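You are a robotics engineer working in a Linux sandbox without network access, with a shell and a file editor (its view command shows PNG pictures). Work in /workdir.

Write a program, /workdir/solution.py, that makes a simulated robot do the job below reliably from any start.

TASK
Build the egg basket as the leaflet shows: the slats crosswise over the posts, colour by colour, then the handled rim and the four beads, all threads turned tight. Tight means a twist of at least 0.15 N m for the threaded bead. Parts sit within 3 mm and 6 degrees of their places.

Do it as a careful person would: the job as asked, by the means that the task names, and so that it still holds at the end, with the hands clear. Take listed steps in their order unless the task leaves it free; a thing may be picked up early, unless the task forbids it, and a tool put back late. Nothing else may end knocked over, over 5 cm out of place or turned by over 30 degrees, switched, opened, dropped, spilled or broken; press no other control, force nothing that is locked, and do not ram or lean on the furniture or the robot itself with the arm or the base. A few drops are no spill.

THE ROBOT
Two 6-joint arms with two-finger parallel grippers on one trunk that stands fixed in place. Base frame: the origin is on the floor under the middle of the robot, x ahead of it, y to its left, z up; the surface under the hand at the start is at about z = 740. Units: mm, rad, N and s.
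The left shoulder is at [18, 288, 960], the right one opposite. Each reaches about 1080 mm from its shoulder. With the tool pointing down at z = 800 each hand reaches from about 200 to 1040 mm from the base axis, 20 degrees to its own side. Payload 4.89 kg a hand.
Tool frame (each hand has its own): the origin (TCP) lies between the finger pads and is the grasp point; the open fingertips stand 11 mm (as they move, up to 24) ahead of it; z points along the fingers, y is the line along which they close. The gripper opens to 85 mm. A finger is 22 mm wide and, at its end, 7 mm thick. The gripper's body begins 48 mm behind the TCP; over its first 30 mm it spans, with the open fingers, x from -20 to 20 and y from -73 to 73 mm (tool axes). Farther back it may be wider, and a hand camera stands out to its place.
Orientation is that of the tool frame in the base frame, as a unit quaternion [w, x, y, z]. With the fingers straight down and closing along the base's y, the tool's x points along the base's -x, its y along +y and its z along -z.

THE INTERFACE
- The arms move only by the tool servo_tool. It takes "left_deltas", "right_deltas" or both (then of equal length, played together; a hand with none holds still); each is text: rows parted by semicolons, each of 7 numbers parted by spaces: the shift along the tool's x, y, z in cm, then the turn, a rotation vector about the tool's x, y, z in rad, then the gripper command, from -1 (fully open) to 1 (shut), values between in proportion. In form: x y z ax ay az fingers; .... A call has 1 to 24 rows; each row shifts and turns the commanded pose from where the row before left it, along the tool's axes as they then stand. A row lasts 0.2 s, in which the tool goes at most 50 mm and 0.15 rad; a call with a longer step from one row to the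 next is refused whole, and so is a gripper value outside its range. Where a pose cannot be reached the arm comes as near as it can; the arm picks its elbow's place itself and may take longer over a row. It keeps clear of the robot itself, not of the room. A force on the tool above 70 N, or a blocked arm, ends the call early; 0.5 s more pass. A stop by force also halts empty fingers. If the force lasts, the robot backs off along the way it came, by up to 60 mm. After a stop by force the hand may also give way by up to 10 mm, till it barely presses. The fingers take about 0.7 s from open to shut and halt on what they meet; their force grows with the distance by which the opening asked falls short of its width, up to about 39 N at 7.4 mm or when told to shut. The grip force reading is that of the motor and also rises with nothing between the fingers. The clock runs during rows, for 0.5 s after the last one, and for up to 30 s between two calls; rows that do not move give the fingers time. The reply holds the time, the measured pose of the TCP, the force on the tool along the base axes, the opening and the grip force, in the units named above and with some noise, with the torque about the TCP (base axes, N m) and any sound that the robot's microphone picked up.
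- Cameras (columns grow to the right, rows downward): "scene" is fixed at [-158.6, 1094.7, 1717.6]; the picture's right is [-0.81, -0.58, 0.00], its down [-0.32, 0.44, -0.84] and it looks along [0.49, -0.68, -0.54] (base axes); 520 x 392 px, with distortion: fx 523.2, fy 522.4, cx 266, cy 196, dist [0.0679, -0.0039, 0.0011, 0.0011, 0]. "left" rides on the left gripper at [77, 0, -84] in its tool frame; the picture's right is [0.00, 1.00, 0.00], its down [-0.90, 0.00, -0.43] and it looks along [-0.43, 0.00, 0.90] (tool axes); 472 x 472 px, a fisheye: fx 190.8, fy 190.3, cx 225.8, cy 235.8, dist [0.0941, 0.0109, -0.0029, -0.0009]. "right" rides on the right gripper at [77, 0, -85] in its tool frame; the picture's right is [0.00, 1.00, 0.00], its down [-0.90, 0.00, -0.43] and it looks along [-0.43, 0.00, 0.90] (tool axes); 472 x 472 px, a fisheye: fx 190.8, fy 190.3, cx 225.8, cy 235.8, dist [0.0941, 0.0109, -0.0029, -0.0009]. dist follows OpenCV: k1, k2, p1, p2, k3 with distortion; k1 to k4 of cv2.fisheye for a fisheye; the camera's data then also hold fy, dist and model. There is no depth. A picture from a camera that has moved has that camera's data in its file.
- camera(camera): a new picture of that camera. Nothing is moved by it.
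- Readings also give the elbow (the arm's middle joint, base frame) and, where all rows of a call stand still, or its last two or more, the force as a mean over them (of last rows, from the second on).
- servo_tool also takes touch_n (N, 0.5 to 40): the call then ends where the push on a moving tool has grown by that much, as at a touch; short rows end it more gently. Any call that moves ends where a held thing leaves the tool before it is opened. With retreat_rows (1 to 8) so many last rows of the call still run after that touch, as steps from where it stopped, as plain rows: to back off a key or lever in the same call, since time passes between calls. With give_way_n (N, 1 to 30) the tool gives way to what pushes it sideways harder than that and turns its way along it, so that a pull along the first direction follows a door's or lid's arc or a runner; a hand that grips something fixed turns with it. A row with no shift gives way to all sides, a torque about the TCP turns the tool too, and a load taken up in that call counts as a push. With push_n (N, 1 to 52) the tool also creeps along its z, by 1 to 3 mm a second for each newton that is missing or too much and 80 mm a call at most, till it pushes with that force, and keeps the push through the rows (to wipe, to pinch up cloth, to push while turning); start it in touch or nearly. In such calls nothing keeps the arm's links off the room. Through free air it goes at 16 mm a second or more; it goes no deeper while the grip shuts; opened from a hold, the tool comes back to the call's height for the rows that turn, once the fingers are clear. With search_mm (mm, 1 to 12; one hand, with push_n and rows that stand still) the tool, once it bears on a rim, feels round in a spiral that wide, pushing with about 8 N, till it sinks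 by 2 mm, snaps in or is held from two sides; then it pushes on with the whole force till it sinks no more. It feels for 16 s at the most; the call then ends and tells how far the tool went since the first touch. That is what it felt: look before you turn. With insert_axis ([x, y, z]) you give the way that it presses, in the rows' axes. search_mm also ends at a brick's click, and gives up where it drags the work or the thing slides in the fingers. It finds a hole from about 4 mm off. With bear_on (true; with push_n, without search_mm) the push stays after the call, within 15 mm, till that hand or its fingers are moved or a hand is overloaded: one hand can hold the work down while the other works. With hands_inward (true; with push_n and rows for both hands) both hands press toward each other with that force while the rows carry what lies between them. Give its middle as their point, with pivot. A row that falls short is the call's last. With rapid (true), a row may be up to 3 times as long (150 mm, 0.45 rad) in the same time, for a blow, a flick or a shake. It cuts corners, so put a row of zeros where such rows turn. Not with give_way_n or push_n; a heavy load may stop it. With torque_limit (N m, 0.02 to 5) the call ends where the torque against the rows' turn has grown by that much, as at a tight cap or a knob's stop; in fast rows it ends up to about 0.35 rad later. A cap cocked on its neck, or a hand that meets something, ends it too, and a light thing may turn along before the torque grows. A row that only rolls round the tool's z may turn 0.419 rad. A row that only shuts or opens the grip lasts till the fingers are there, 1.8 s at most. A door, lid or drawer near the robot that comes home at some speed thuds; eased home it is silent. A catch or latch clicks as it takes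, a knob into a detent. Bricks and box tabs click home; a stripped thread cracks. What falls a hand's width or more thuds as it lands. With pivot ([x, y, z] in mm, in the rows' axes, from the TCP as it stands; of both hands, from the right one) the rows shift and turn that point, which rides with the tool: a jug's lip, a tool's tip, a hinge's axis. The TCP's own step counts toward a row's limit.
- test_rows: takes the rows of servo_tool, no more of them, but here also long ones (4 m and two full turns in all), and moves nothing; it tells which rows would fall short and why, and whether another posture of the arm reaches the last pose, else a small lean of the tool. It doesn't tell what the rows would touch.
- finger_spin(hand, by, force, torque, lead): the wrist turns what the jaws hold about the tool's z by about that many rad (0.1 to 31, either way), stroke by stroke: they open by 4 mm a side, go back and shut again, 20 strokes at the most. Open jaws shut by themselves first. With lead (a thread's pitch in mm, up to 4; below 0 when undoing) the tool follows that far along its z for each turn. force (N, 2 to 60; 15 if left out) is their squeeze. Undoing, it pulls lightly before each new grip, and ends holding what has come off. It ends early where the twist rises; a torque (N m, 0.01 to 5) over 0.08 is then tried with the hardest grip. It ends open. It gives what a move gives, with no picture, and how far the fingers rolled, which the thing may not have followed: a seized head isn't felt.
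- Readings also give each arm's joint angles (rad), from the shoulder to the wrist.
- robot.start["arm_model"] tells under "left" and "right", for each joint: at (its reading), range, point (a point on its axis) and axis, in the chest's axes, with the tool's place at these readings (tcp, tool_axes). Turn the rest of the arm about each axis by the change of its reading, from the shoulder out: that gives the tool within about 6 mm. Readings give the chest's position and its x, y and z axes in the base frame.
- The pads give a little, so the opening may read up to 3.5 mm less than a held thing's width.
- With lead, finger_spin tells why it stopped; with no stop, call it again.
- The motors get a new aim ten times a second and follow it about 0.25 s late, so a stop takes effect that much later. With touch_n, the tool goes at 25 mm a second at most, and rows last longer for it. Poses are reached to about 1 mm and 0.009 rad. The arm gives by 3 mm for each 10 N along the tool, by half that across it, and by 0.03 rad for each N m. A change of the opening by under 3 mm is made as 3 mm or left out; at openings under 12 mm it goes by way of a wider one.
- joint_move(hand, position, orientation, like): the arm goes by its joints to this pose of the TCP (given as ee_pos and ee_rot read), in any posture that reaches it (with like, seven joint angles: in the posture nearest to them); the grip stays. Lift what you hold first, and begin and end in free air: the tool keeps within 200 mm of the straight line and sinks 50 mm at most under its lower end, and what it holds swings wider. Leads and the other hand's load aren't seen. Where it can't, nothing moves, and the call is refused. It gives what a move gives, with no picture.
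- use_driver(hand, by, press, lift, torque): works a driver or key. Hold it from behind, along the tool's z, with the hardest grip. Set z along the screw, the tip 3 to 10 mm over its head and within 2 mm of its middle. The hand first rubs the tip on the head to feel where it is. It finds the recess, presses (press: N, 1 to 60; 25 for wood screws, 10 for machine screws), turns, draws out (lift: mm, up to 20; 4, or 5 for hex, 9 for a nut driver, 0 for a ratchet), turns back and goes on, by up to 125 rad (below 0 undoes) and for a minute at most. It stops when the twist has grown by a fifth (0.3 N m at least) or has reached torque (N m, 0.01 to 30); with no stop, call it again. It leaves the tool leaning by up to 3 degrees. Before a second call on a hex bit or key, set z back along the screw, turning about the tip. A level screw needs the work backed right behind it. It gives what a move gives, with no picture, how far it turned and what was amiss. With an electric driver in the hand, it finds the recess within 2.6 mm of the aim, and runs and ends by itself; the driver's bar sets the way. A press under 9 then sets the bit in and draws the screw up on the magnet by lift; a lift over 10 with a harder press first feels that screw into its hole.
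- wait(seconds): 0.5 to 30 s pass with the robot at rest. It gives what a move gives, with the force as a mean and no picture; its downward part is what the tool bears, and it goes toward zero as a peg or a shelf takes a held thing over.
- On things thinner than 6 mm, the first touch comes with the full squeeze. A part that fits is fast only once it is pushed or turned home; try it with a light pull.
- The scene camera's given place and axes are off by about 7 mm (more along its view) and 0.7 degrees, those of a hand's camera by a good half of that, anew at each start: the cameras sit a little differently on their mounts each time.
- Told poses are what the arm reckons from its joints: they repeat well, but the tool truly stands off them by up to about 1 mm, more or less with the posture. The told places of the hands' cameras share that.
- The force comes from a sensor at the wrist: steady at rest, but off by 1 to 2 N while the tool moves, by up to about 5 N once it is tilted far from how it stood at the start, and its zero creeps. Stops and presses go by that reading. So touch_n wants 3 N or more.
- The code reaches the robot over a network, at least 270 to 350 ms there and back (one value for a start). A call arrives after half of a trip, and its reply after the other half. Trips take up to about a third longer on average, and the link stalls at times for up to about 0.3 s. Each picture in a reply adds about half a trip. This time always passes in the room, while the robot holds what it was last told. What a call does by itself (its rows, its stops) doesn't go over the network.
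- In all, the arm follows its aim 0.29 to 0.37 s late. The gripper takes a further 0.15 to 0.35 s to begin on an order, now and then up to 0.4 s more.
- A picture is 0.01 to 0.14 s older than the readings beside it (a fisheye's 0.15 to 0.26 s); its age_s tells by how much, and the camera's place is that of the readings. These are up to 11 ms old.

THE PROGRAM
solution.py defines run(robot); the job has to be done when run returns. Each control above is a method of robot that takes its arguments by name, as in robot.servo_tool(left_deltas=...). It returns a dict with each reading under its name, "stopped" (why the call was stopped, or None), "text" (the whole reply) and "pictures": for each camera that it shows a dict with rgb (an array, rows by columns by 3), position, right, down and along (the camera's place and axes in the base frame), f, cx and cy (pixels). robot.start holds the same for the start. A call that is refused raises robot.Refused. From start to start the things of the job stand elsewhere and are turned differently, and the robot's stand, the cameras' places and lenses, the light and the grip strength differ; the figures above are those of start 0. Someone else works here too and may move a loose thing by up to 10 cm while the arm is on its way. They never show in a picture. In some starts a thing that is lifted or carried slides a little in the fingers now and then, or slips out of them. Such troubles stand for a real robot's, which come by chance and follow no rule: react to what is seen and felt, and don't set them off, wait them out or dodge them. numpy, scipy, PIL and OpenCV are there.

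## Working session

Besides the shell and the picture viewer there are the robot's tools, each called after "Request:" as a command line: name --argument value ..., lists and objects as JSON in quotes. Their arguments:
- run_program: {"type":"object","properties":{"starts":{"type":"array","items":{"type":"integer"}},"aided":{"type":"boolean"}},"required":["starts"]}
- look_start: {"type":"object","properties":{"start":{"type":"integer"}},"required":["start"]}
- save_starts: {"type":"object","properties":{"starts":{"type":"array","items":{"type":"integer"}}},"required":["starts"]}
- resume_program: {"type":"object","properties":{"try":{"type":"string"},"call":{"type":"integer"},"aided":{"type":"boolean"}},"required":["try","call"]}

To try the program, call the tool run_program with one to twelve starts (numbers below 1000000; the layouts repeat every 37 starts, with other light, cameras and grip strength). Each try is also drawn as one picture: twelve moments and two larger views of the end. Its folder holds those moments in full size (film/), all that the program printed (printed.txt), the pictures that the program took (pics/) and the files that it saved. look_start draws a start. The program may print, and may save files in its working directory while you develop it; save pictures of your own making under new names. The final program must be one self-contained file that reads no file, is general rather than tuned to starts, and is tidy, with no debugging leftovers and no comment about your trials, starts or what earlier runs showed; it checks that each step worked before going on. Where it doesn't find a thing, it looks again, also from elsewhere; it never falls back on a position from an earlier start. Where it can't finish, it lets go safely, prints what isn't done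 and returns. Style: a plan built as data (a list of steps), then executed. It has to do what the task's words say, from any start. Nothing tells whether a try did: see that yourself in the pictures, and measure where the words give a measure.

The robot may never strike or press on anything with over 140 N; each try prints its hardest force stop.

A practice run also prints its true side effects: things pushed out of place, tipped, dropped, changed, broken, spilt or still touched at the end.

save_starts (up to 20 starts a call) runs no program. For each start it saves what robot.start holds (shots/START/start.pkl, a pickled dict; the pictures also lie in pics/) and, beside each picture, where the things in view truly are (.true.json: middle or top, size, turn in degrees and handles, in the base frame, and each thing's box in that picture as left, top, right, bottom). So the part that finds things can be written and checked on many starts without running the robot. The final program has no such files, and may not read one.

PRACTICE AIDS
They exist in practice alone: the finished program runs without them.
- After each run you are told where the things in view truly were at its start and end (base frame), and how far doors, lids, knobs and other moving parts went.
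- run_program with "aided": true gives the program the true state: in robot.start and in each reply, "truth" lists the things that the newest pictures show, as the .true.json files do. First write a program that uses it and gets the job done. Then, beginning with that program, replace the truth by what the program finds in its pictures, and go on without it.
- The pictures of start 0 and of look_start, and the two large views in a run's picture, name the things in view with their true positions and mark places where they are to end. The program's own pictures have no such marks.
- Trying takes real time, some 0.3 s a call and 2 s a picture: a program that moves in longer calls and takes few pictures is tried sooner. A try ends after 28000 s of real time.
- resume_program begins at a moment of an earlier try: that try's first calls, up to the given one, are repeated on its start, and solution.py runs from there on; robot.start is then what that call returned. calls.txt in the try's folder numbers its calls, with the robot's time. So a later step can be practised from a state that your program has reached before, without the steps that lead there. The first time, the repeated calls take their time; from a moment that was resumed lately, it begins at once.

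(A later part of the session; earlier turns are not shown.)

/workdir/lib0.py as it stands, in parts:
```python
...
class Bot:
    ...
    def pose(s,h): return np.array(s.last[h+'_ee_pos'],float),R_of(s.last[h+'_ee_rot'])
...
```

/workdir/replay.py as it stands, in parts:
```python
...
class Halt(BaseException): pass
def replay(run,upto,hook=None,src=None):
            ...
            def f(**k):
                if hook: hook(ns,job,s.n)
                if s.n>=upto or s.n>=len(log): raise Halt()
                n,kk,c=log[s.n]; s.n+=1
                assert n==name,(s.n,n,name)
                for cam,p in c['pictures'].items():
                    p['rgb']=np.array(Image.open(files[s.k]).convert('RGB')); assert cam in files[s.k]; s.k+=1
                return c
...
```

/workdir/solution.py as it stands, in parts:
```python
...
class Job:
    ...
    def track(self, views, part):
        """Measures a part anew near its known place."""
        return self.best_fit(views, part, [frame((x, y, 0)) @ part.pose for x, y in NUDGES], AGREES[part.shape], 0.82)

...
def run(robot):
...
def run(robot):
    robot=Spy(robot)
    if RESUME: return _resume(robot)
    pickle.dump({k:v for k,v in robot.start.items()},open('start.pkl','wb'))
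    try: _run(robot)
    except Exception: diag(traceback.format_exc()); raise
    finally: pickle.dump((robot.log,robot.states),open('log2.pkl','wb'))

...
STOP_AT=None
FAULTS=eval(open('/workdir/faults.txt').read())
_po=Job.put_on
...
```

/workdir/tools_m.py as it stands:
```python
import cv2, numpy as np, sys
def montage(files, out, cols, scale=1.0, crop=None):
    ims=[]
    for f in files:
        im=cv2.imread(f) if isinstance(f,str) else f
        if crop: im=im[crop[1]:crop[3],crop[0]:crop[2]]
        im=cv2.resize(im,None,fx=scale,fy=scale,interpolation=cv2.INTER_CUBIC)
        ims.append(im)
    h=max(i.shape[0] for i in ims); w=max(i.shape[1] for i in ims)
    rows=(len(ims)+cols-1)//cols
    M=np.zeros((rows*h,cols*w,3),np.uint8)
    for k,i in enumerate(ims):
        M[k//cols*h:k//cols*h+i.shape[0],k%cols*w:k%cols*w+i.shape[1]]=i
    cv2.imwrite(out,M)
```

Request:
run_program --starts '[1,2,3,4,5,7]' --aided true

```text
start 1: the program ran to its end; ended at 2103 s after 854 calls; force stops 0; side effects: basket bead3 on the floor; picture: runs/017_start1/film.png
truly, at the start (base frame, mm): basket floor board middle [692.0, -56.0, 771.0], turned -102.0 degrees; basket slat middle [596.0, 55.0, 746.0], turned 178.0 degrees; basket slat middle [642.0, -382.0, 746.0], turned -166.0 degrees; basket slat middle [711.0, -179.0, 746.0], turned 8.0 degrees; basket slat middle [562.0, 175.0, 746.0], turned 57.0 degrees; basket slat middle [776.0, 65.0, 746.0], turned 5.0 degrees; basket slat middle [686.0, -276.0, 746.0], turned 31.0 degrees; handled basket rim middle [870.0, 205.0, 789.0], turned -91.0 degrees; threaded bead middle [821.0, -112.0, 752.0], turned -132.0 degrees; threaded bead middle [840.0, -196.0, 752.0], turned 120.0 degrees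; threaded bead middle [804.0, -366.0, 752.0], turned -38.0 degrees; threaded bead middle [872.0, -266.0, 752.0], turned 14.0 degrees
truly, at the end (base frame, mm): basket floor board middle [557.0, -59.0, 771.0], turned -178.0 degrees; basket slat middle [558.0, -111.0, 755.0], turned -177.0 degrees; basket slat middle [555.0, -7.0, 755.0], turned -178.0 degrees; basket slat middle [505.0, -61.0, 767.0], turned 92.0 degrees; basket slat middle [609.0, -56.0, 767.0], turned -88.0 degrees; basket slat middle [559.0, -111.0, 779.0], turned 2.0 degrees; basket slat middle [555.0, -7.0, 779.0], turned 2.0 degrees; handled basket rim middle [557.0, -59.0, 834.0], turned -178.0 degrees; threaded bead middle [607.0, -5.0, 811.0], turned -162.0 degrees; threaded bead middle [611.0, -109.0, 811.0], turned -159.0 degrees; threaded bead middle [503.0, -9.0, 811.0], turned -41.0 degrees; pincushion middle [713.0, 590.0, 758.0], turned 90.0 degrees
lay the first yellow slat: injected
lay the second pink slat: the pink slat is not where it was
lay the second pink slat: injected
put on the handled rim: injected
start the near left bead: injected
start the far left bead: injected
start the near right bead: no blue bead is to be seen
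start the near right bead: no blue bead is to be seen
start the near right bead: no blue bead is to be seen
start the near right bead: no blue bead is to be seen
start the near right bead: no blue bead is to be seen
start the near right bead: no blue bead is to be seen
start the near right bead: no blue bead is to be seen
start the near right bead: no blue bead is to be seen
start the near right bead: no blue bead is to be seen
start the near right bead: no blue bead is to be seen
start the near right bead: no blue bead is to be seen
start the near right bead: neither hand can take a blue bead
Not done: start the near right bead; tighten the near left and far right beads; tighten the far left and near right beads; check the finished basket

start 2: the program ran to its end; ended at 1626 s after 638 calls; force stops 0; side effects: none; picture: runs/017_start2/film.png
truly, at the start (base frame, mm): basket floor board middle [888.0, 37.0, 771.0], turned -173.0 degrees; basket slat middle [609.0, 75.0, 746.0], turned 80.0 degrees; basket slat middle [697.0, -319.0, 746.0], turned -127.0 degrees; basket slat middle [714.0, -105.0, 746.0], turned 154.0 degrees; basket slat middle [690.0, 310.0, 746.0], turned 145.0 degrees; basket slat middle [712.0, 161.0, 746.0], turned -19.0 degrees; basket slat middle [779.0, -219.0, 746.0], turned -6.0 degrees; handled basket rim middle [906.0, 264.0, 789.0], turned -86.0 degrees; threaded bead middle [818.0, -80.0, 752.0], turned 160.0 degrees; threaded bead middle [899.0, -118.0, 752.0], turned -107.0 degrees; threaded bead middle [935.0, -232.0, 752.0], turned 150.0 degrees; threaded bead middle [951.0, -77.0, 752.0], turned -66.0 degrees
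truly, at the end (base frame, mm): basket floor board middle [485.0, 71.0, 771.0], turned 178.0 degrees; basket slat middle [483.0, 19.0, 755.0], turned 178.0 degrees; basket slat middle [487.0, 122.0, 755.0], turned 178.0 degrees; basket slat middle [537.0, 69.0, 767.0], turned -92.0 degrees; basket slat middle [433.0, 72.0, 767.0], turned 88.0 degrees; basket slat middle [486.0, 122.0, 779.0], turned -2.0 degrees; basket slat middle [483.0, 18.0, 779.0], turned -2.0 degrees; handled basket rim middle [485.0, 70.0, 834.0], turned -2.0 degrees; threaded bead middle [435.0, 124.0, 805.0], turned 93.0 degrees; threaded bead middle [539.0, 121.0, 805.0], turned 145.0 degrees; threaded bead middle [535.0, 17.0, 805.0], turned -134.0 degrees; threaded bead middle [431.0, 20.0, 805.0], turned -71.0 degrees
lay the second green slat: injected
lay the second yellow slat: injected
lay the second yellow slat: the left arm did not get through: stopped in row 7 (left hand): the held thing left the tool; the commanded pose is now the measured one
lay the first pink slat: injected
lay the first pink slat: the pink slat slipped out of the fingers
lay the second pink slat: the pink slat is not where it was
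put on the handled rim: injected
The basket is built and all four beads are tight.

start 3: the program ran to its end; ended at 813 s after 359 calls; force stops 2, the hardest at 80 N; side effects: basket rim is still touched; basket bead4 is still touched; picture: runs/017_start3/film.png
truly, at the start (base frame, mm): basket floor board middle [767.0, -82.0, 771.0], turned -93.0 degrees; basket slat middle [634.0, -53.0, 746.0], turned -121.0 degrees; basket slat middle [770.0, -404.0, 746.0], turned -14.0 degrees; basket slat middle [652.0, -199.0, 746.0], turned -17.0 degrees; basket slat middle [650.0, 156.0, 746.0], turned 17.0 degrees; basket slat middle [783.0, 29.0, 746.0], turned 1.0 degrees; basket slat middle [750.0, -265.0, 746.0], turned -11.0 degrees; handled basket rim middle [957.0, 88.0, 789.0], turned -89.0 degrees; threaded bead middle [908.0, -91.0, 752.0], turned 61.0 degrees; threaded bead middle [882.0, -202.0, 752.0], turned -43.0 degrees; threaded bead middle [889.0, -396.0, 752.0], turned -103.0 degrees; threaded bead middle [873.0, -327.0, 752.0], turned -105.0 degrees
truly, at the end (base frame, mm): basket floor board middle [532.0, -409.0, 926.0], turned -56.0 degrees; basket slat middle [489.0, -439.0, 911.0], turned 124.0 degrees; basket slat middle [576.0, -381.0, 909.0], turned -56.0 degrees; basket slat middle [503.0, -366.0, 922.0], turned 34.0 degrees; basket slat middle [562.0, -452.0, 922.0], turned -146.0 degrees; basket slat middle [489.0, -438.0, 935.0], turned -56.0 degrees; basket slat middle [576.0, -381.0, 933.0], turned -56.0 degrees; handled basket rim middle [533.0, -409.0, 990.0], turned -56.0 degrees; threaded bead middle [908.0, -91.0, 752.0], turned 61.0 degrees; threaded bead middle [882.0, -202.0, 752.0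], turned -43.0 degrees; threaded bead middle [547.0, -337.0, 964.0], turned 143.0 degrees; threaded bead middle [519.0, -481.0, 967.0], turned -73.0 degrees; pincushion middle [763.0, 540.0, 758.0], turned 90.0 degrees
lay the first green slat: injected
lay the second pink slat: injected
start the far right bead: injected
start the far right bead: the right arm did not get through: the pose was not reached
start the far right bead: the right arm did not get through: the pose was not reached
start the far right bead: the right arm did not get through: the pose was not reached
start the far right bead: the right arm did not get through: the pose was not reached
start the far right bead: the right arm did not get through: stopped in row 2 (right hand): the force on the tool passed its limit at 80 N (the readings are from after the stop); the commanded pose is now the measured one
start the far right bead: the right arm did not get through: the pose was not reached
start the far right bead: the right arm did not get through: the pose was not reached
start the far right bead: the right arm did not get through: the pose was not reached
start the far right bead: the right arm did not get through: the pose was not reached
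start the far right bead: the right arm did not get through: stopped in row 2 (right hand): the force on the tool passed its limit at 80 N (the readings are from after the stop); the commanded pose is now the measured one
start the far right bead: the right arm did not get through: the pose was not reached
Not done: start the far right bead; start the far left bead; start the near right bead; tighten the near left and far right beads; tighten the far left and near right beads; check the finished basket
clearing the hands: the right arm did not get through: the pose was not reached
clearing the hands: the right arm did not get through: the pose was not reached

start 4: the program ran to its end; ended at 2085 s after 802 calls; force stops 0; side effects: none; picture: runs/017_start4/film.png
truly, at the start (base frame, mm): basket floor board middle [703.0, 0.0, 771.0], turned 41.0 degrees; basket slat middle [832.0, 161.0, 746.0], turned -6.0 degrees; basket slat middle [817.0, -234.0, 746.0], turned -179.0 degrees; basket slat middle [762.0, -137.0, 746.0], turned -2.0 degrees; basket slat middle [759.0, 382.0, 746.0], turned 136.0 degrees; basket slat middle [708.0, 231.0, 746.0], turned -164.0 degrees; basket slat middle [754.0, -190.0, 746.0], turned -4.0 degrees; handled basket rim middle [1003.0, 281.0, 789.0], turned 6.0 degrees; threaded bead middle [856.0, 24.0, 752.0], turned 143.0 degrees; threaded bead middle [894.0, -35.0, 752.0], turned -24.0 degrees; threaded bead middle [958.0, -191.0, 752.0], turned -158.0 degrees; threaded bead middle [966.0, -105.0, 752.0], turned 109.0 degrees
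truly, at the end (base frame, mm): basket floor board middle [583.0, 4.0, 771.0], turned -1.0 degrees; basket slat middle [584.0, 55.0, 755.0], turned -1.0 degrees; basket slat middle [582.0, -49.0, 755.0], turned 179.0 degrees; basket slat middle [634.0, 3.0, 767.0], turned 89.0 degrees; basket slat middle [530.0, 4.0, 767.0], turned 89.0 degrees; basket slat middle [583.0, 55.0, 779.0], turned 179.0 degrees; basket slat middle [583.0, -48.0, 779.0], turned -1.0 degrees; handled basket rim middle [582.0, 3.0, 834.0], turned -1.0 degrees; threaded bead middle [531.0, 56.0, 805.0], turned 89.0 degrees; threaded bead middle [634.0, -49.0, 805.0], turned 39.0 degrees; threaded bead middle [530.0, -48.0, 805.0], turned -123.0 degrees; threaded bead middle [635.0, 55.0, 805.0], turned -122.0 degrees; pincushion middle [813.0, 640.0, 758.0], turned 90.0 degrees
lay the second green slat: the green slat slipped out of the fingers
lay the first yellow slat: injected
lay the second pink slat: injected
put on the handled rim: injected
start the near left bead: the blue bead is not on its seat
start the far left bead: injected
start the far left bead: the blue bead is not where it was
The basket is built and all four beads are tight.

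start 5: the program ran to its end; ended at 1737 s after 641 calls; force stops 0; side effects: none; picture: runs/017_start5/film.png
truly, at the start (base frame, mm): basket floor board middle [884.0, 60.0, 771.0], turned 180.0 degrees; basket slat middle [685.0, 90.0, 746.0], turned 155.0 degrees; basket slat middle [727.0, -311.0, 746.0], turned 9.0 degrees; basket slat middle [656.0, -122.0, 746.0], turned -24.0 degrees; basket slat middle [654.0, 289.0, 746.0], turned 11.0 degrees; basket slat middle [783.0, 235.0, 746.0], turned -3.0 degrees; basket slat middle [767.0, -224.0, 746.0], turned 6.0 degrees; handled basket rim middle [959.0, 236.0, 789.0], turned 76.0 degrees; threaded bead middle [907.0, -73.0, 752.0], turned 12.0 degrees; threaded bead middle [836.0, -96.0, 752.0], turned 99.0 degrees; threaded bead middle [757.0, -136.0, 752.0], turned -8.0 degrees; threaded bead middle [907.0, -176.0, 752.0], turned -157.0 degrees
truly, at the end (base frame, mm): basket floor board middle [525.0, 11.0, 771.0], turned 178.0 degrees; basket slat middle [523.0, -40.0, 755.0], turned 178.0 degrees; basket slat middle [527.0, 63.0, 755.0], turned -3.0 degrees; basket slat middle [577.0, 9.0, 767.0], turned 88.0 degrees; basket slat middle [473.0, 13.0, 767.0], turned -93.0 degrees; basket slat middle [527.0, 63.0, 779.0], turned -2.0 degrees; basket slat middle [523.0, -41.0, 779.0], turned -2.0 degrees; handled basket rim middle [525.0, 11.0, 834.0], turned -2.0 degrees; threaded bead middle [579.0, 61.0, 805.0], turned -96.0 degrees; threaded bead middle [475.0, 65.0, 805.0], turned 31.0 degrees; threaded bead middle [471.0, -39.0, 805.0], turned 143.0 degrees; threaded bead middle [575.0, -43.0, 805.0], turned -85.0 degrees
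lay the second yellow slat: injected
lay the first pink slat: injected
put on the handled rim: injected
put on the handled rim: the floor board is not to be seen
put on the handled rim: the floor board is not to be seen
put on the handled rim: the left arm did not get through: stopped in row 7 (left hand): the held thing left the tool; the commanded pose is now the measured one
start the near left bead: injected
The basket is built and all four beads are tight.

start 7: the program ran to its end; ended at 1994 s after 794 calls; force stops 0; side effects: none; picture: runs/017_start7/film.png
truly, at the start (base frame, mm): basket floor board middle [840.0, 23.0, 771.0], turned 72.0 degrees; basket slat middle [597.0, 96.0, 746.0], turned -110.0 degrees; basket slat middle [705.0, -320.0, 746.0], turned 179.0 degrees; basket slat middle [720.0, -118.0, 746.0], turned 155.0 degrees; basket slat middle [597.0, 309.0, 746.0], turned -5.0 degrees; basket slat middle [750.0, 229.0, 746.0], turned -22.0 degrees; basket slat middle [655.0, -208.0, 746.0], turned -12.0 degrees; handled basket rim middle [935.0, 247.0, 789.0], turned -99.0 degrees; threaded bead middle [830.0, -117.0, 752.0], turned 176.0 degrees; threaded bead middle [919.0, -162.0, 752.0], turned 179.0 degrees; threaded bead middle [803.0, -284.0, 752.0], turned -165.0 degrees; threaded bead middle [866.0, -193.0, 752.0], turned -102.0 degrees
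truly, at the end (base frame, mm): basket floor board middle [538.0, -77.0, 771.0], turned 0.0 degrees; basket slat middle [538.0, -129.0, 755.0], turned 180.0 degrees; basket slat middle [538.0, -24.0, 755.0], turned 180.0 degrees; basket slat middle [590.0, -78.0, 767.0], turned -90.0 degrees; basket slat middle [486.0, -77.0, 767.0], turned -90.0 degrees; basket slat middle [538.0, -25.0, 779.0], turned 0.0 degrees; basket slat middle [537.0, -129.0, 779.0], turned 0.0 degrees; handled basket rim middle [538.0, -77.0, 834.0], turned 180.0 degrees; threaded bead middle [590.0, -129.0, 805.0], turned 101.0 degrees; threaded bead middle [486.0, -129.0, 805.0], turned -150.0 degrees; threaded bead middle [486.0, -25.0, 805.0], turned -17.0 degrees; threaded bead middle [590.0, -25.0, 805.0], turned -97.0 degrees; pincushion middle [763.0, 640.0, 758.0], turned 90.0 degrees
lay the first yellow slat: the yellow slat is not where it was
lay the first pink slat: injected
put on the handled rim: injected
start the near left bead: the blue bead is not on its seat
start the far right bead: injected
start the far right bead: the basket is not where it was
start the far right bead: the basket is not where it was
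start the far right bead: the basket is not where it was
The basket is built and all four beads are tight.
```

```bash
cd /workdir; sh(){ grep -E "FAULT|TROUBLE|find_stray|check_seated 0.[0-5]" runs/017_start$1/diag.txt | grep -v -E "injected|is to be seen" | cut -c1-165 | head -$2; }; for s in 2 4 5 7; do echo == $s; sh $s 20; done
```

```text
== 2
[82 212] FAULT ('second green', 'seat', (0, 1.5, 26), (0, 0, 0)) (481.3 19.6 828.8|0.0 0.0 0.3)
[131 320] FAULT ('second yellow', 'seat', (0, -15, 26), (0, 0, 0)) (518.0 73.3 828.8|0.0 0.0 91.1)
[162 402]   find_stray yellow (False, '(518.5 72.3 760.5|-1.0 0.8 -89.1)') ag [1.   1.   0.72 0.73 0.79 0.69 1.  ]
[182 452] TROUBLE in take : the left arm did not get through: stopped in row 7 (left hand): the held thing left the tool; the commanded pose is now the measured one
[228 556] FAULT ('first pink', 'seat', (0, -8, 26), (0, 0, 0)) (481.7 116.6 828.8|0.0 0.0 1.2)
[258 630]   find_stray pink (False, '(482.0 95.2 772.1|-2.3 0.1 0.9)') ag [0.99 0.99 0.99 0.69 0.59 0.65 0.99]
[268 662] TROUBLE in set_down : the pink slat slipped out of the fingers
[310 748] TROUBLE in take : the pink slat is not where it was
[357 854] FAULT ('rim', 'seat', (0, 75, 26), (0, 0, 0)) (480.2 147.3 828.8|0.0 0.0 1.0)
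[387 926]   find_stray white (False, '(479.2 148.9 781.9|0.6 -64.5 -166.9)') ag [0.96 0.9  0.94 0.94 0.97 0.77 0.97]
== 4
[86 214] TROUBLE in put_on : the green slat slipped out of the fingers
[115 282] FAULT ('first yellow', 'seat', (0, -30, 50), (0.8, 0, 0)) (563.2 0.8 852.2|0.0 0.0 -44.1)
[145 358]   find_stray yellow (False, '(563.1 1.7 760.1|1.0 1.7 136.0)') ag [1.   1.   0.99 0.68 0.57 0.72 1.  ]
[224 545] FAULT ('second pink', 'seat', (2, 0, 6), (0, 0, 0)) (586.8 -50.5 808.2|0.0 0.0 0.3)
[268 648] FAULT ('rim', 'seat', (0, 30, 26), (0, 0, 0)) (584.0 31.0 828.2|0.0 0.0 0.6)
[298 730]   find_stray white (False, '(583.5 31.3 794.1|21.2 0.2 0.5)') ag [0.9  0.85 0.88 0.85 0.95 0.74 0.95]
[379 888] TROUBLE in check_seated : the blue bead is not on its seat
[406 956]   find_stray blue (False, '(543.2 57.3 791.2|0.0 0.0 0.0)') ag [0.3  0.92 0.89 0.89 0.9  0.9  0.9 ]
[509 1202] FAULT ('far left', 'seat', (-1.5, -1.5, 6), (0, 0, 0)) (631.4 55.9 808.2|0.0 0.0 -73.2)
[541 1284]   find_stray blue (False, '(615.8 52.2 791.1|0.0 0.0 0.0)') ag [0.96 0.88 0.37 0.92 0.68 0.68 0.68]
[565 1365] TROUBLE in examine : the blue bead is not where it was
== 5
[120 304] FAULT ('second yellow', 'seat', (0, 40, 60), (1.2, 0, 0)) (618.2 12.4 862.5|0.0 0.0 157.6)
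[151 383]   find_stray yellow (False, '(617.5 8.9 745.6|8.1 3.1 151.9)') ag [0.99 0.99 0.99 0.81 0.7  0.82 0.99]
[191 482] FAULT ('first pink', 'seat', (0, 2.5, 6), (0, 0, 0)) (527.8 66.9 808.5|0.0 0.0 -1.4)
[252 626] FAULT ('rim', 'seat', (1.5, 1, 26), (0, 0, 0)) (528.5 13.7 828.5|0.0 0.0 -1.4)
[272 663] TROUBLE in find_parts : the floor board is not to be seen
[290 710] TROUBLE in find_parts : the floor board is not to be seen
[318 802]   find_stray white (False, '(529.4 12.9 802.2|-0.2 0.0 -1.2)') ag [0.94 0.89 0.93 0.91 0.96 0.77 0.96]
[337 846] TROUBLE in take : the left arm did not get through: stopped in row 7 (left hand): the held thing left the tool; the commanded pose is now the measured one
[388 968] FAULT ('near left', 'seat', (0, 6, 12), (0, 0, 0)) (476.0 71.3 814.5|0.0 0.0 -35.5)
== 7
[98 233] TROUBLE in take : the yellow slat is not where it was
[163 377] FAULT ('first pink', 'seat', (40, 0, 26), (0, 0, 0)) (579.1 -23.3 829.0|0.0 0.0 0.8)
[242 556] FAULT ('rim', 'seat', (0, 110, 26), (0, 0, 0)) (536.2 34.8 829.0|0.0 0.0 1.3)
[272 632]   find_stray white (False, '(548.2 48.3 756.0|0.3 -24.1 -176.6)') ag [0.95 0.93 0.91 0.94 0.99 0.77 0.99]
[352 791] TROUBLE in check_seated : the blue bead is not on its seat
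[379 858]   find_stray blue (False, '(497.8 -23.1 792.7|0.0 0.0 0.0)') ag [0.91 0.58 0.47 0.26 0.97 0.97 0.97]
[431 1002] FAULT ('far right', 'seat', (0, -8, 12), (0, 0, 0)) (590.7 -117.8 815.0|0.0 0.0 104.9)
[467 1081] TROUBLE in sight : the basket is not where it was
[498 1158]   find_stray blue (False, '(585.3 -211.0 740.0|0.0 0.0 0.0)') ag [0.91 0.53 0.39 0.61 0.94 0.94 0.94]
[512 1198] TROUBLE in sight : the basket is not where it was
[543 1275]   find_stray blue (False, '(589.5 -100.1 792.7|0.0 0.0 0.0)') ag [0.34 0.92 0.94 0.33 0.76 0.76 0.76]
[585 1386] TROUBLE in sight : the basket is not where it was
```

```bash
cd /workdir; awk '/FAULT..*far right/{p=1} p' runs/017_start3/diag.txt | cut -c1-170 | head -24
```

```text
[296 680] FAULT ('far right', 'seat', (0.3, 0, 6), (0, 0, 0)) (563.9 -36.3 808.4|0.0 0.0 102.3)
[299 686] TROUBLE in mount : injected
[318 720]   track wood board True [0.84] (512.9 15.9 739.4|0.0 0.0 -0.5)
[327 752]   find_stray blue (False, '(564.7 -36.0 798.0|0.0 0.0 0.0)') ag [0.67 0.88 0.87 0.45 0.97 0.97 0.97]
[327 752]   find_parts wo(513 16) bl(882 -202) bl(908 -91) bl(565 -36) ag 0.89 0.87 0.89 0.76
[329 762]   track blue bead True [1.] (564.6 -36.0 798.0|0.0 0.0 90.0)
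[331 766]   track blue bead True [0.97] (564.6 -35.9 798.0|0.0 0.0 90.0)
[334 773]   take right blue bead w25.9 f[ 0.4 -0.1 -2. ] in (0.3 -0.2 31.1|0.1 -180.0 -0.3)
[335 777] TROUBLE in set_down : the right arm did not get through: the pose was not reached
[338 781] TROUBLE in set_down : the right arm did not get through: the pose was not reached
[340 784] TROUBLE in set_down : the right arm did not get through: the pose was not reached
[342 787] TROUBLE in set_down : the right arm did not get through: the pose was not reached
[344 789]   stop row 2 (right hand): the force on the tool passed its limit at 80 N (the readings are from after the stop)
[344 789]   TEXT ['stops so far: 1, the hardest at 80 N']
[344 789] TROUBLE in set_down : the right arm did not get through: stopped in row 2 (right hand): the force on the tool passed its limit at 80 N (the readings are from af
[345 790]   TEXT ['stops so far: 1, the hardest at 80 N']
[346 792]   TEXT ['stops so far: 1, the hardest at 80 N']
[346 792] TROUBLE in set_down : the right arm did not get through: the pose was not reached
[347 793]   TEXT ['stops so far: 1, the hardest at 80 N']
[348 795]   TEXT ['stops so far: 1, the hardest at 80 N']
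[348 795] TROUBLE in set_down : the right arm did not get through: the pose was not reached
[349 796]   TEXT ['stops so far: 1, the hardest at 80 N']
[350 798]   TEXT ['stops so far: 1, the hardest at 80 N']
[350 798] TROUBLE in set_down : the right arm did not get through: the pose was not reached
```

```bash
cd /workdir; for s in 4 7; do awk '/STEP start the near left/{p=1} p' runs/017_start$s/diag.txt | grep -v -E "track blue" | cut -c1-170 | head -12; done; echo; cat runs/015_start*/diag.txt runs/017_start*/diag.txt | awk '/take .* blue bead/{p=1;next} /let_go|TROUBLE/{p=0} p&&/track wood/' | cut -d']' -f2- | cut -c20-110 | sort | uniq | awk 'NF>8' | head -40
```

```text
[330 796] STEP start the near left bead
[333 806]   examine [856.  26. 751.] lean 0 ag [0.6]
[341 826]   take left blue bead w25.6 f[-0.6  0.  -0.8] in (0.2 0.5 30.8|0.2 179.7 -0.5)
[344 833]   track wood board True [0.63 0.71 0.56 0.63 0.39] (594.3 1.5 739.2|0.0 0.0 0.1)
[344 833]   sight (-0.3 0.6 30.8|0.2 179.7 -0.5) 0.91
[346 838]   sight (-0.5 0.6 30.8|0.2 179.7 -0.5) 0.95
[348 842]   stop row 5 (left hand): TOUCH
[350 843]   sight (-0.4 0.6 30.8|0.2 179.7 -0.5) 0.79
[352 847]   stop row 4 (left hand): TOUCH
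[354 849]   sight (-0.4 0.6 30.8|0.2 179.7 -0.5) 0.79
[356 853]   stop row 5 (left hand): TOUCH
[358 855]   sight (-0.5 0.6 30.8|0.2 179.7 -0.5) 0.89
[303 695] STEP start the near left bead
[307 710]   examine [ 803. -284.  752.] lean 0 ag [0.67]
[315 730]   take right blue bead w26.0 f[-1.1  0.  -1.3] in (-0.2 -0.2 30.7|0.2 -179.8 -0.4)
[318 739]   track wood board True [0.72 0.77 0.56 0.71 0.48] (549.7 -76.1 740.0|0.0 0.0 1.8)
[318 739]   sight (-0.2 -0.1 30.7|0.2 -179.8 -0.4) 0.88
[320 743]   sight (-0.3 -0.1 30.7|0.2 -179.8 -0.4) 0.88
[322 747]   stop row 5 (right hand): TOUCH
[324 749]   sight (-0.4 -0.1 30.7|0.2 -179.8 -0.4) 0.88
[326 752]   stop row 3 (right hand): TOUCH
[328 754]   sight (-0.4 -0.1 30.7|0.2 -179.8 -0.4) 0.89
[330 758]   stop row 6 (right hand): TOUCH
[332 760]   sight (-0.5 -0.1 30.7|0.2 -179.8 -0.4) 0.83

 False [0.43 0.4  0.39 0.56 0.54] (537.8 -76.1 740.0|0.0 0.0 2.0)
 False [0.55 0.35 0.39 0.39 0.39] (537.6 -76.0 740.0|0.0 0.0 2.0)
 False [0.62 0.39 0.52 0.45 0.47] (538.0 -76.1 740.0|0.0 0.0 2.1)
 True [0.63 0.71 0.56 0.63 0.39] (594.3 1.5 739.2|0.0 0.0 0.1)
 True [0.67 0.42 0.39 0.57 0.5 ] (537.8 -75.6 740.0|0.0 0.0 2.0)
 True [0.72 0.77 0.56 0.71 0.48] (549.7 -76.1 740.0|0.0 0.0 1.8)
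 True [0.73 0.77 0.72 0.73 0.54] (538.2 -76.6 740.0|0.0 0.0 2.1)
 True [0.75 0.73 0.6  0.76 0.75] (538.5 -75.6 740.0|0.0 0.0 2.5)
 True [0.76 0.65 0.52 0.78 0.32] (581.1 3.8 739.2|0.0 0.0 1.0)
 True [0.77 0.56 0.78 0.77 0.78] (538.3 -76.6 740.0|0.0 0.0 2.5)
 True [0.78 0.62 0.44 0.78 0.47] (483.8 71.3 739.8|0.0 0.0 1.4)
 True [0.8  0.33 0.62 0.47 0.53] (527.7 13.0 739.5|0.0 0.0 -1.4)
 True [0.8  0.67 0.63 0.36 0.45] (483.5 71.4 739.8|0.0 0.0 0.6)
 True [0.81 0.64 0.81 0.61 0.45] (587.4 -4.5 739.9|0.0 0.0 0.9)
 True [0.81 0.66 0.52 0.81 0.8 ] (556.1 14.7 739.4|0.0 0.0 -0.2)
```

```bash
cd /workdir; cat > collect2.py <<'E'
# snapshots of every single-view track() of the board, with the pose before and after
from replay import *
import sys,inspect
def collect(run):
    out=[]; patched=[]; cur=[0]
    src=open(f'/workdir/runs/{run}/solution.py').read()
    def hook(ns,job,n):
        cur[0]=n
        if not patched:
            patched.append(1); J=ns['Job']; f=J.track
            def g(self,views,part,*a):
                snap=None
                if len(views)==1 and part is self.board:
                    v=views[0]; h=v.hand; P=[p for p in self.parts if p.holder in(None,h)]
                    snap=dict(run=run,call=cur[0]+1,ctx=inspect.stack()[1].function,lens=dict(v.lens),name=h.name,mount=h.mount,err=h.mount_error.copy(),opening=h.opening,pose=h.pose,
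                      parts=[(p.shape.name,p.colour,p.pose.copy(),p.holder is h,p.base is not None) for p in P],idx=P.index(part))
                r=f(self,views,part,*a)
                if snap: snap['share']=r; snap['after']=part.pose.copy(); out.append(snap)
                return r
            J.track=g
            if 'FAULTS=' in src:
                ns['length_']=ns['length']; ns['pickle']=pickle; ns['diag']=lambda *a:None; ns['brief']=lambda *a:''
                code=src[src.index('FAULTS='):].replace("open('/workdir/faults.txt')","open('/workdir/tmp/faults_%s.txt')"%run[:3]); exec(code,ns)
                co=J.carry_out
                def c2(j,step,*a): j.step=step.name; return co(j,step,*a)
                J.carry_out=c2; job.step=''
    import io,contextlib
    with contextlib.redirect_stdout(io.StringIO()):
        try: replay(run,10**6,hook)
        except AssertionError as e: print(e,file=sys.stderr)
    pickle.dump(out,open(f'tmp/snap2_{run}.pkl','wb')); print(run,len(out))
for r in sys.argv[1:]: collect(r)
E
cp faults.txt tmp/faults_017.txt; cat > tmp/faults_015.txt <<'E'
{0:[('first green','part',(40,0,50),(1.2,0,0)),('second green','seat',(0,3,26),(0,0,0)),('second yellow','free',(0,0,40),(0,0,.9)),('rim','seat',(4,3,10),(0,0,0)),('near left','free',(0,0,60),(0,1.0,0)),('far right','seat',(.5,0,6),(0,0,0))],
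 1:[],
 6:[('second green','seat',(0,-8,26),(0,0,0)),('first pink','seat',(0,2,6),(.04,0,0)),('far right','free',(0,0,100),(0,-.8,0)),('near right','free',(0,0,40),(0,0,.8)),('near right','seat',(1.5,0,6),(0,0,0))],
 9:[('first yellow','part',(10,0,100),(.3,0,0)),('second pink','seat',(0,12,26),(0,0,0)),('near left','part',(6,0,60),(0,0,0)),('far right','free',(0,0,120),(0,.9,0)),('far left','seat',(0,35,12),(0,0,0))]}
E
(python3 collect2.py 017_start4 017_start2 015_start0 015_start9 > tmp/c1.txt 2>&1 &); timeout 560 python3 collect2.py 017_start7 017_start5 015_start6; cat tmp/c1.txt
```

```text
017_start7 41
017_start5 32
015_start6 31
```

```bash
cd /workdir && ls && wc -l src/*.py && cat tmp/c1.txt | tail -20 && ls tmp/*.pkl
```

```text
build.sh
cam0.py
collect.py
collect2.py
dev.py
e1.py
e2.py
e3.py
ed.py
faults.txt
lib0.py
meas0.py
meas1.py
pics
q1.py
q2.py
q3.py
q4.py
q5.py
q6.py
replay.py
runs
shots
show.py
solution.py
src
start0
stats.py
t1.py
t10.py
t11.py
t12.py
t13.py
t2.py
t3.py
t4.py
t5.py
t6.py
t7.py
t8.py
t9.py
tmp
tools_m.py
x1.py
x2.py
x3.py
x3_body.py
x4.py
x4_body.py
x_common.py
x_res.py
x_spy.py
  334 src/a_geometry.py
  193 src/b_fitting.py
  155 src/c_finding.py
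  137 src/d_hand.py
  212 src/e_grasps.py
  623 src/f_job.py
 1654 total
tmp/beadviews.pkl
tmp/feat0.pkl
tmp/feat1.pkl
tmp/snap2_015_start0.pkl
tmp/snap2_015_start6.pkl
tmp/snap2_017_start2.pkl
tmp/snap2_017_start4.pkl
tmp/snap2_017_start5.pkl
tmp/snap2_017_start7.pkl
tmp/snap_012_start10.pkl
tmp/snap_012_start2.pkl
tmp/snap_012_start3.pkl
tmp/snap_012_start4.pkl
```

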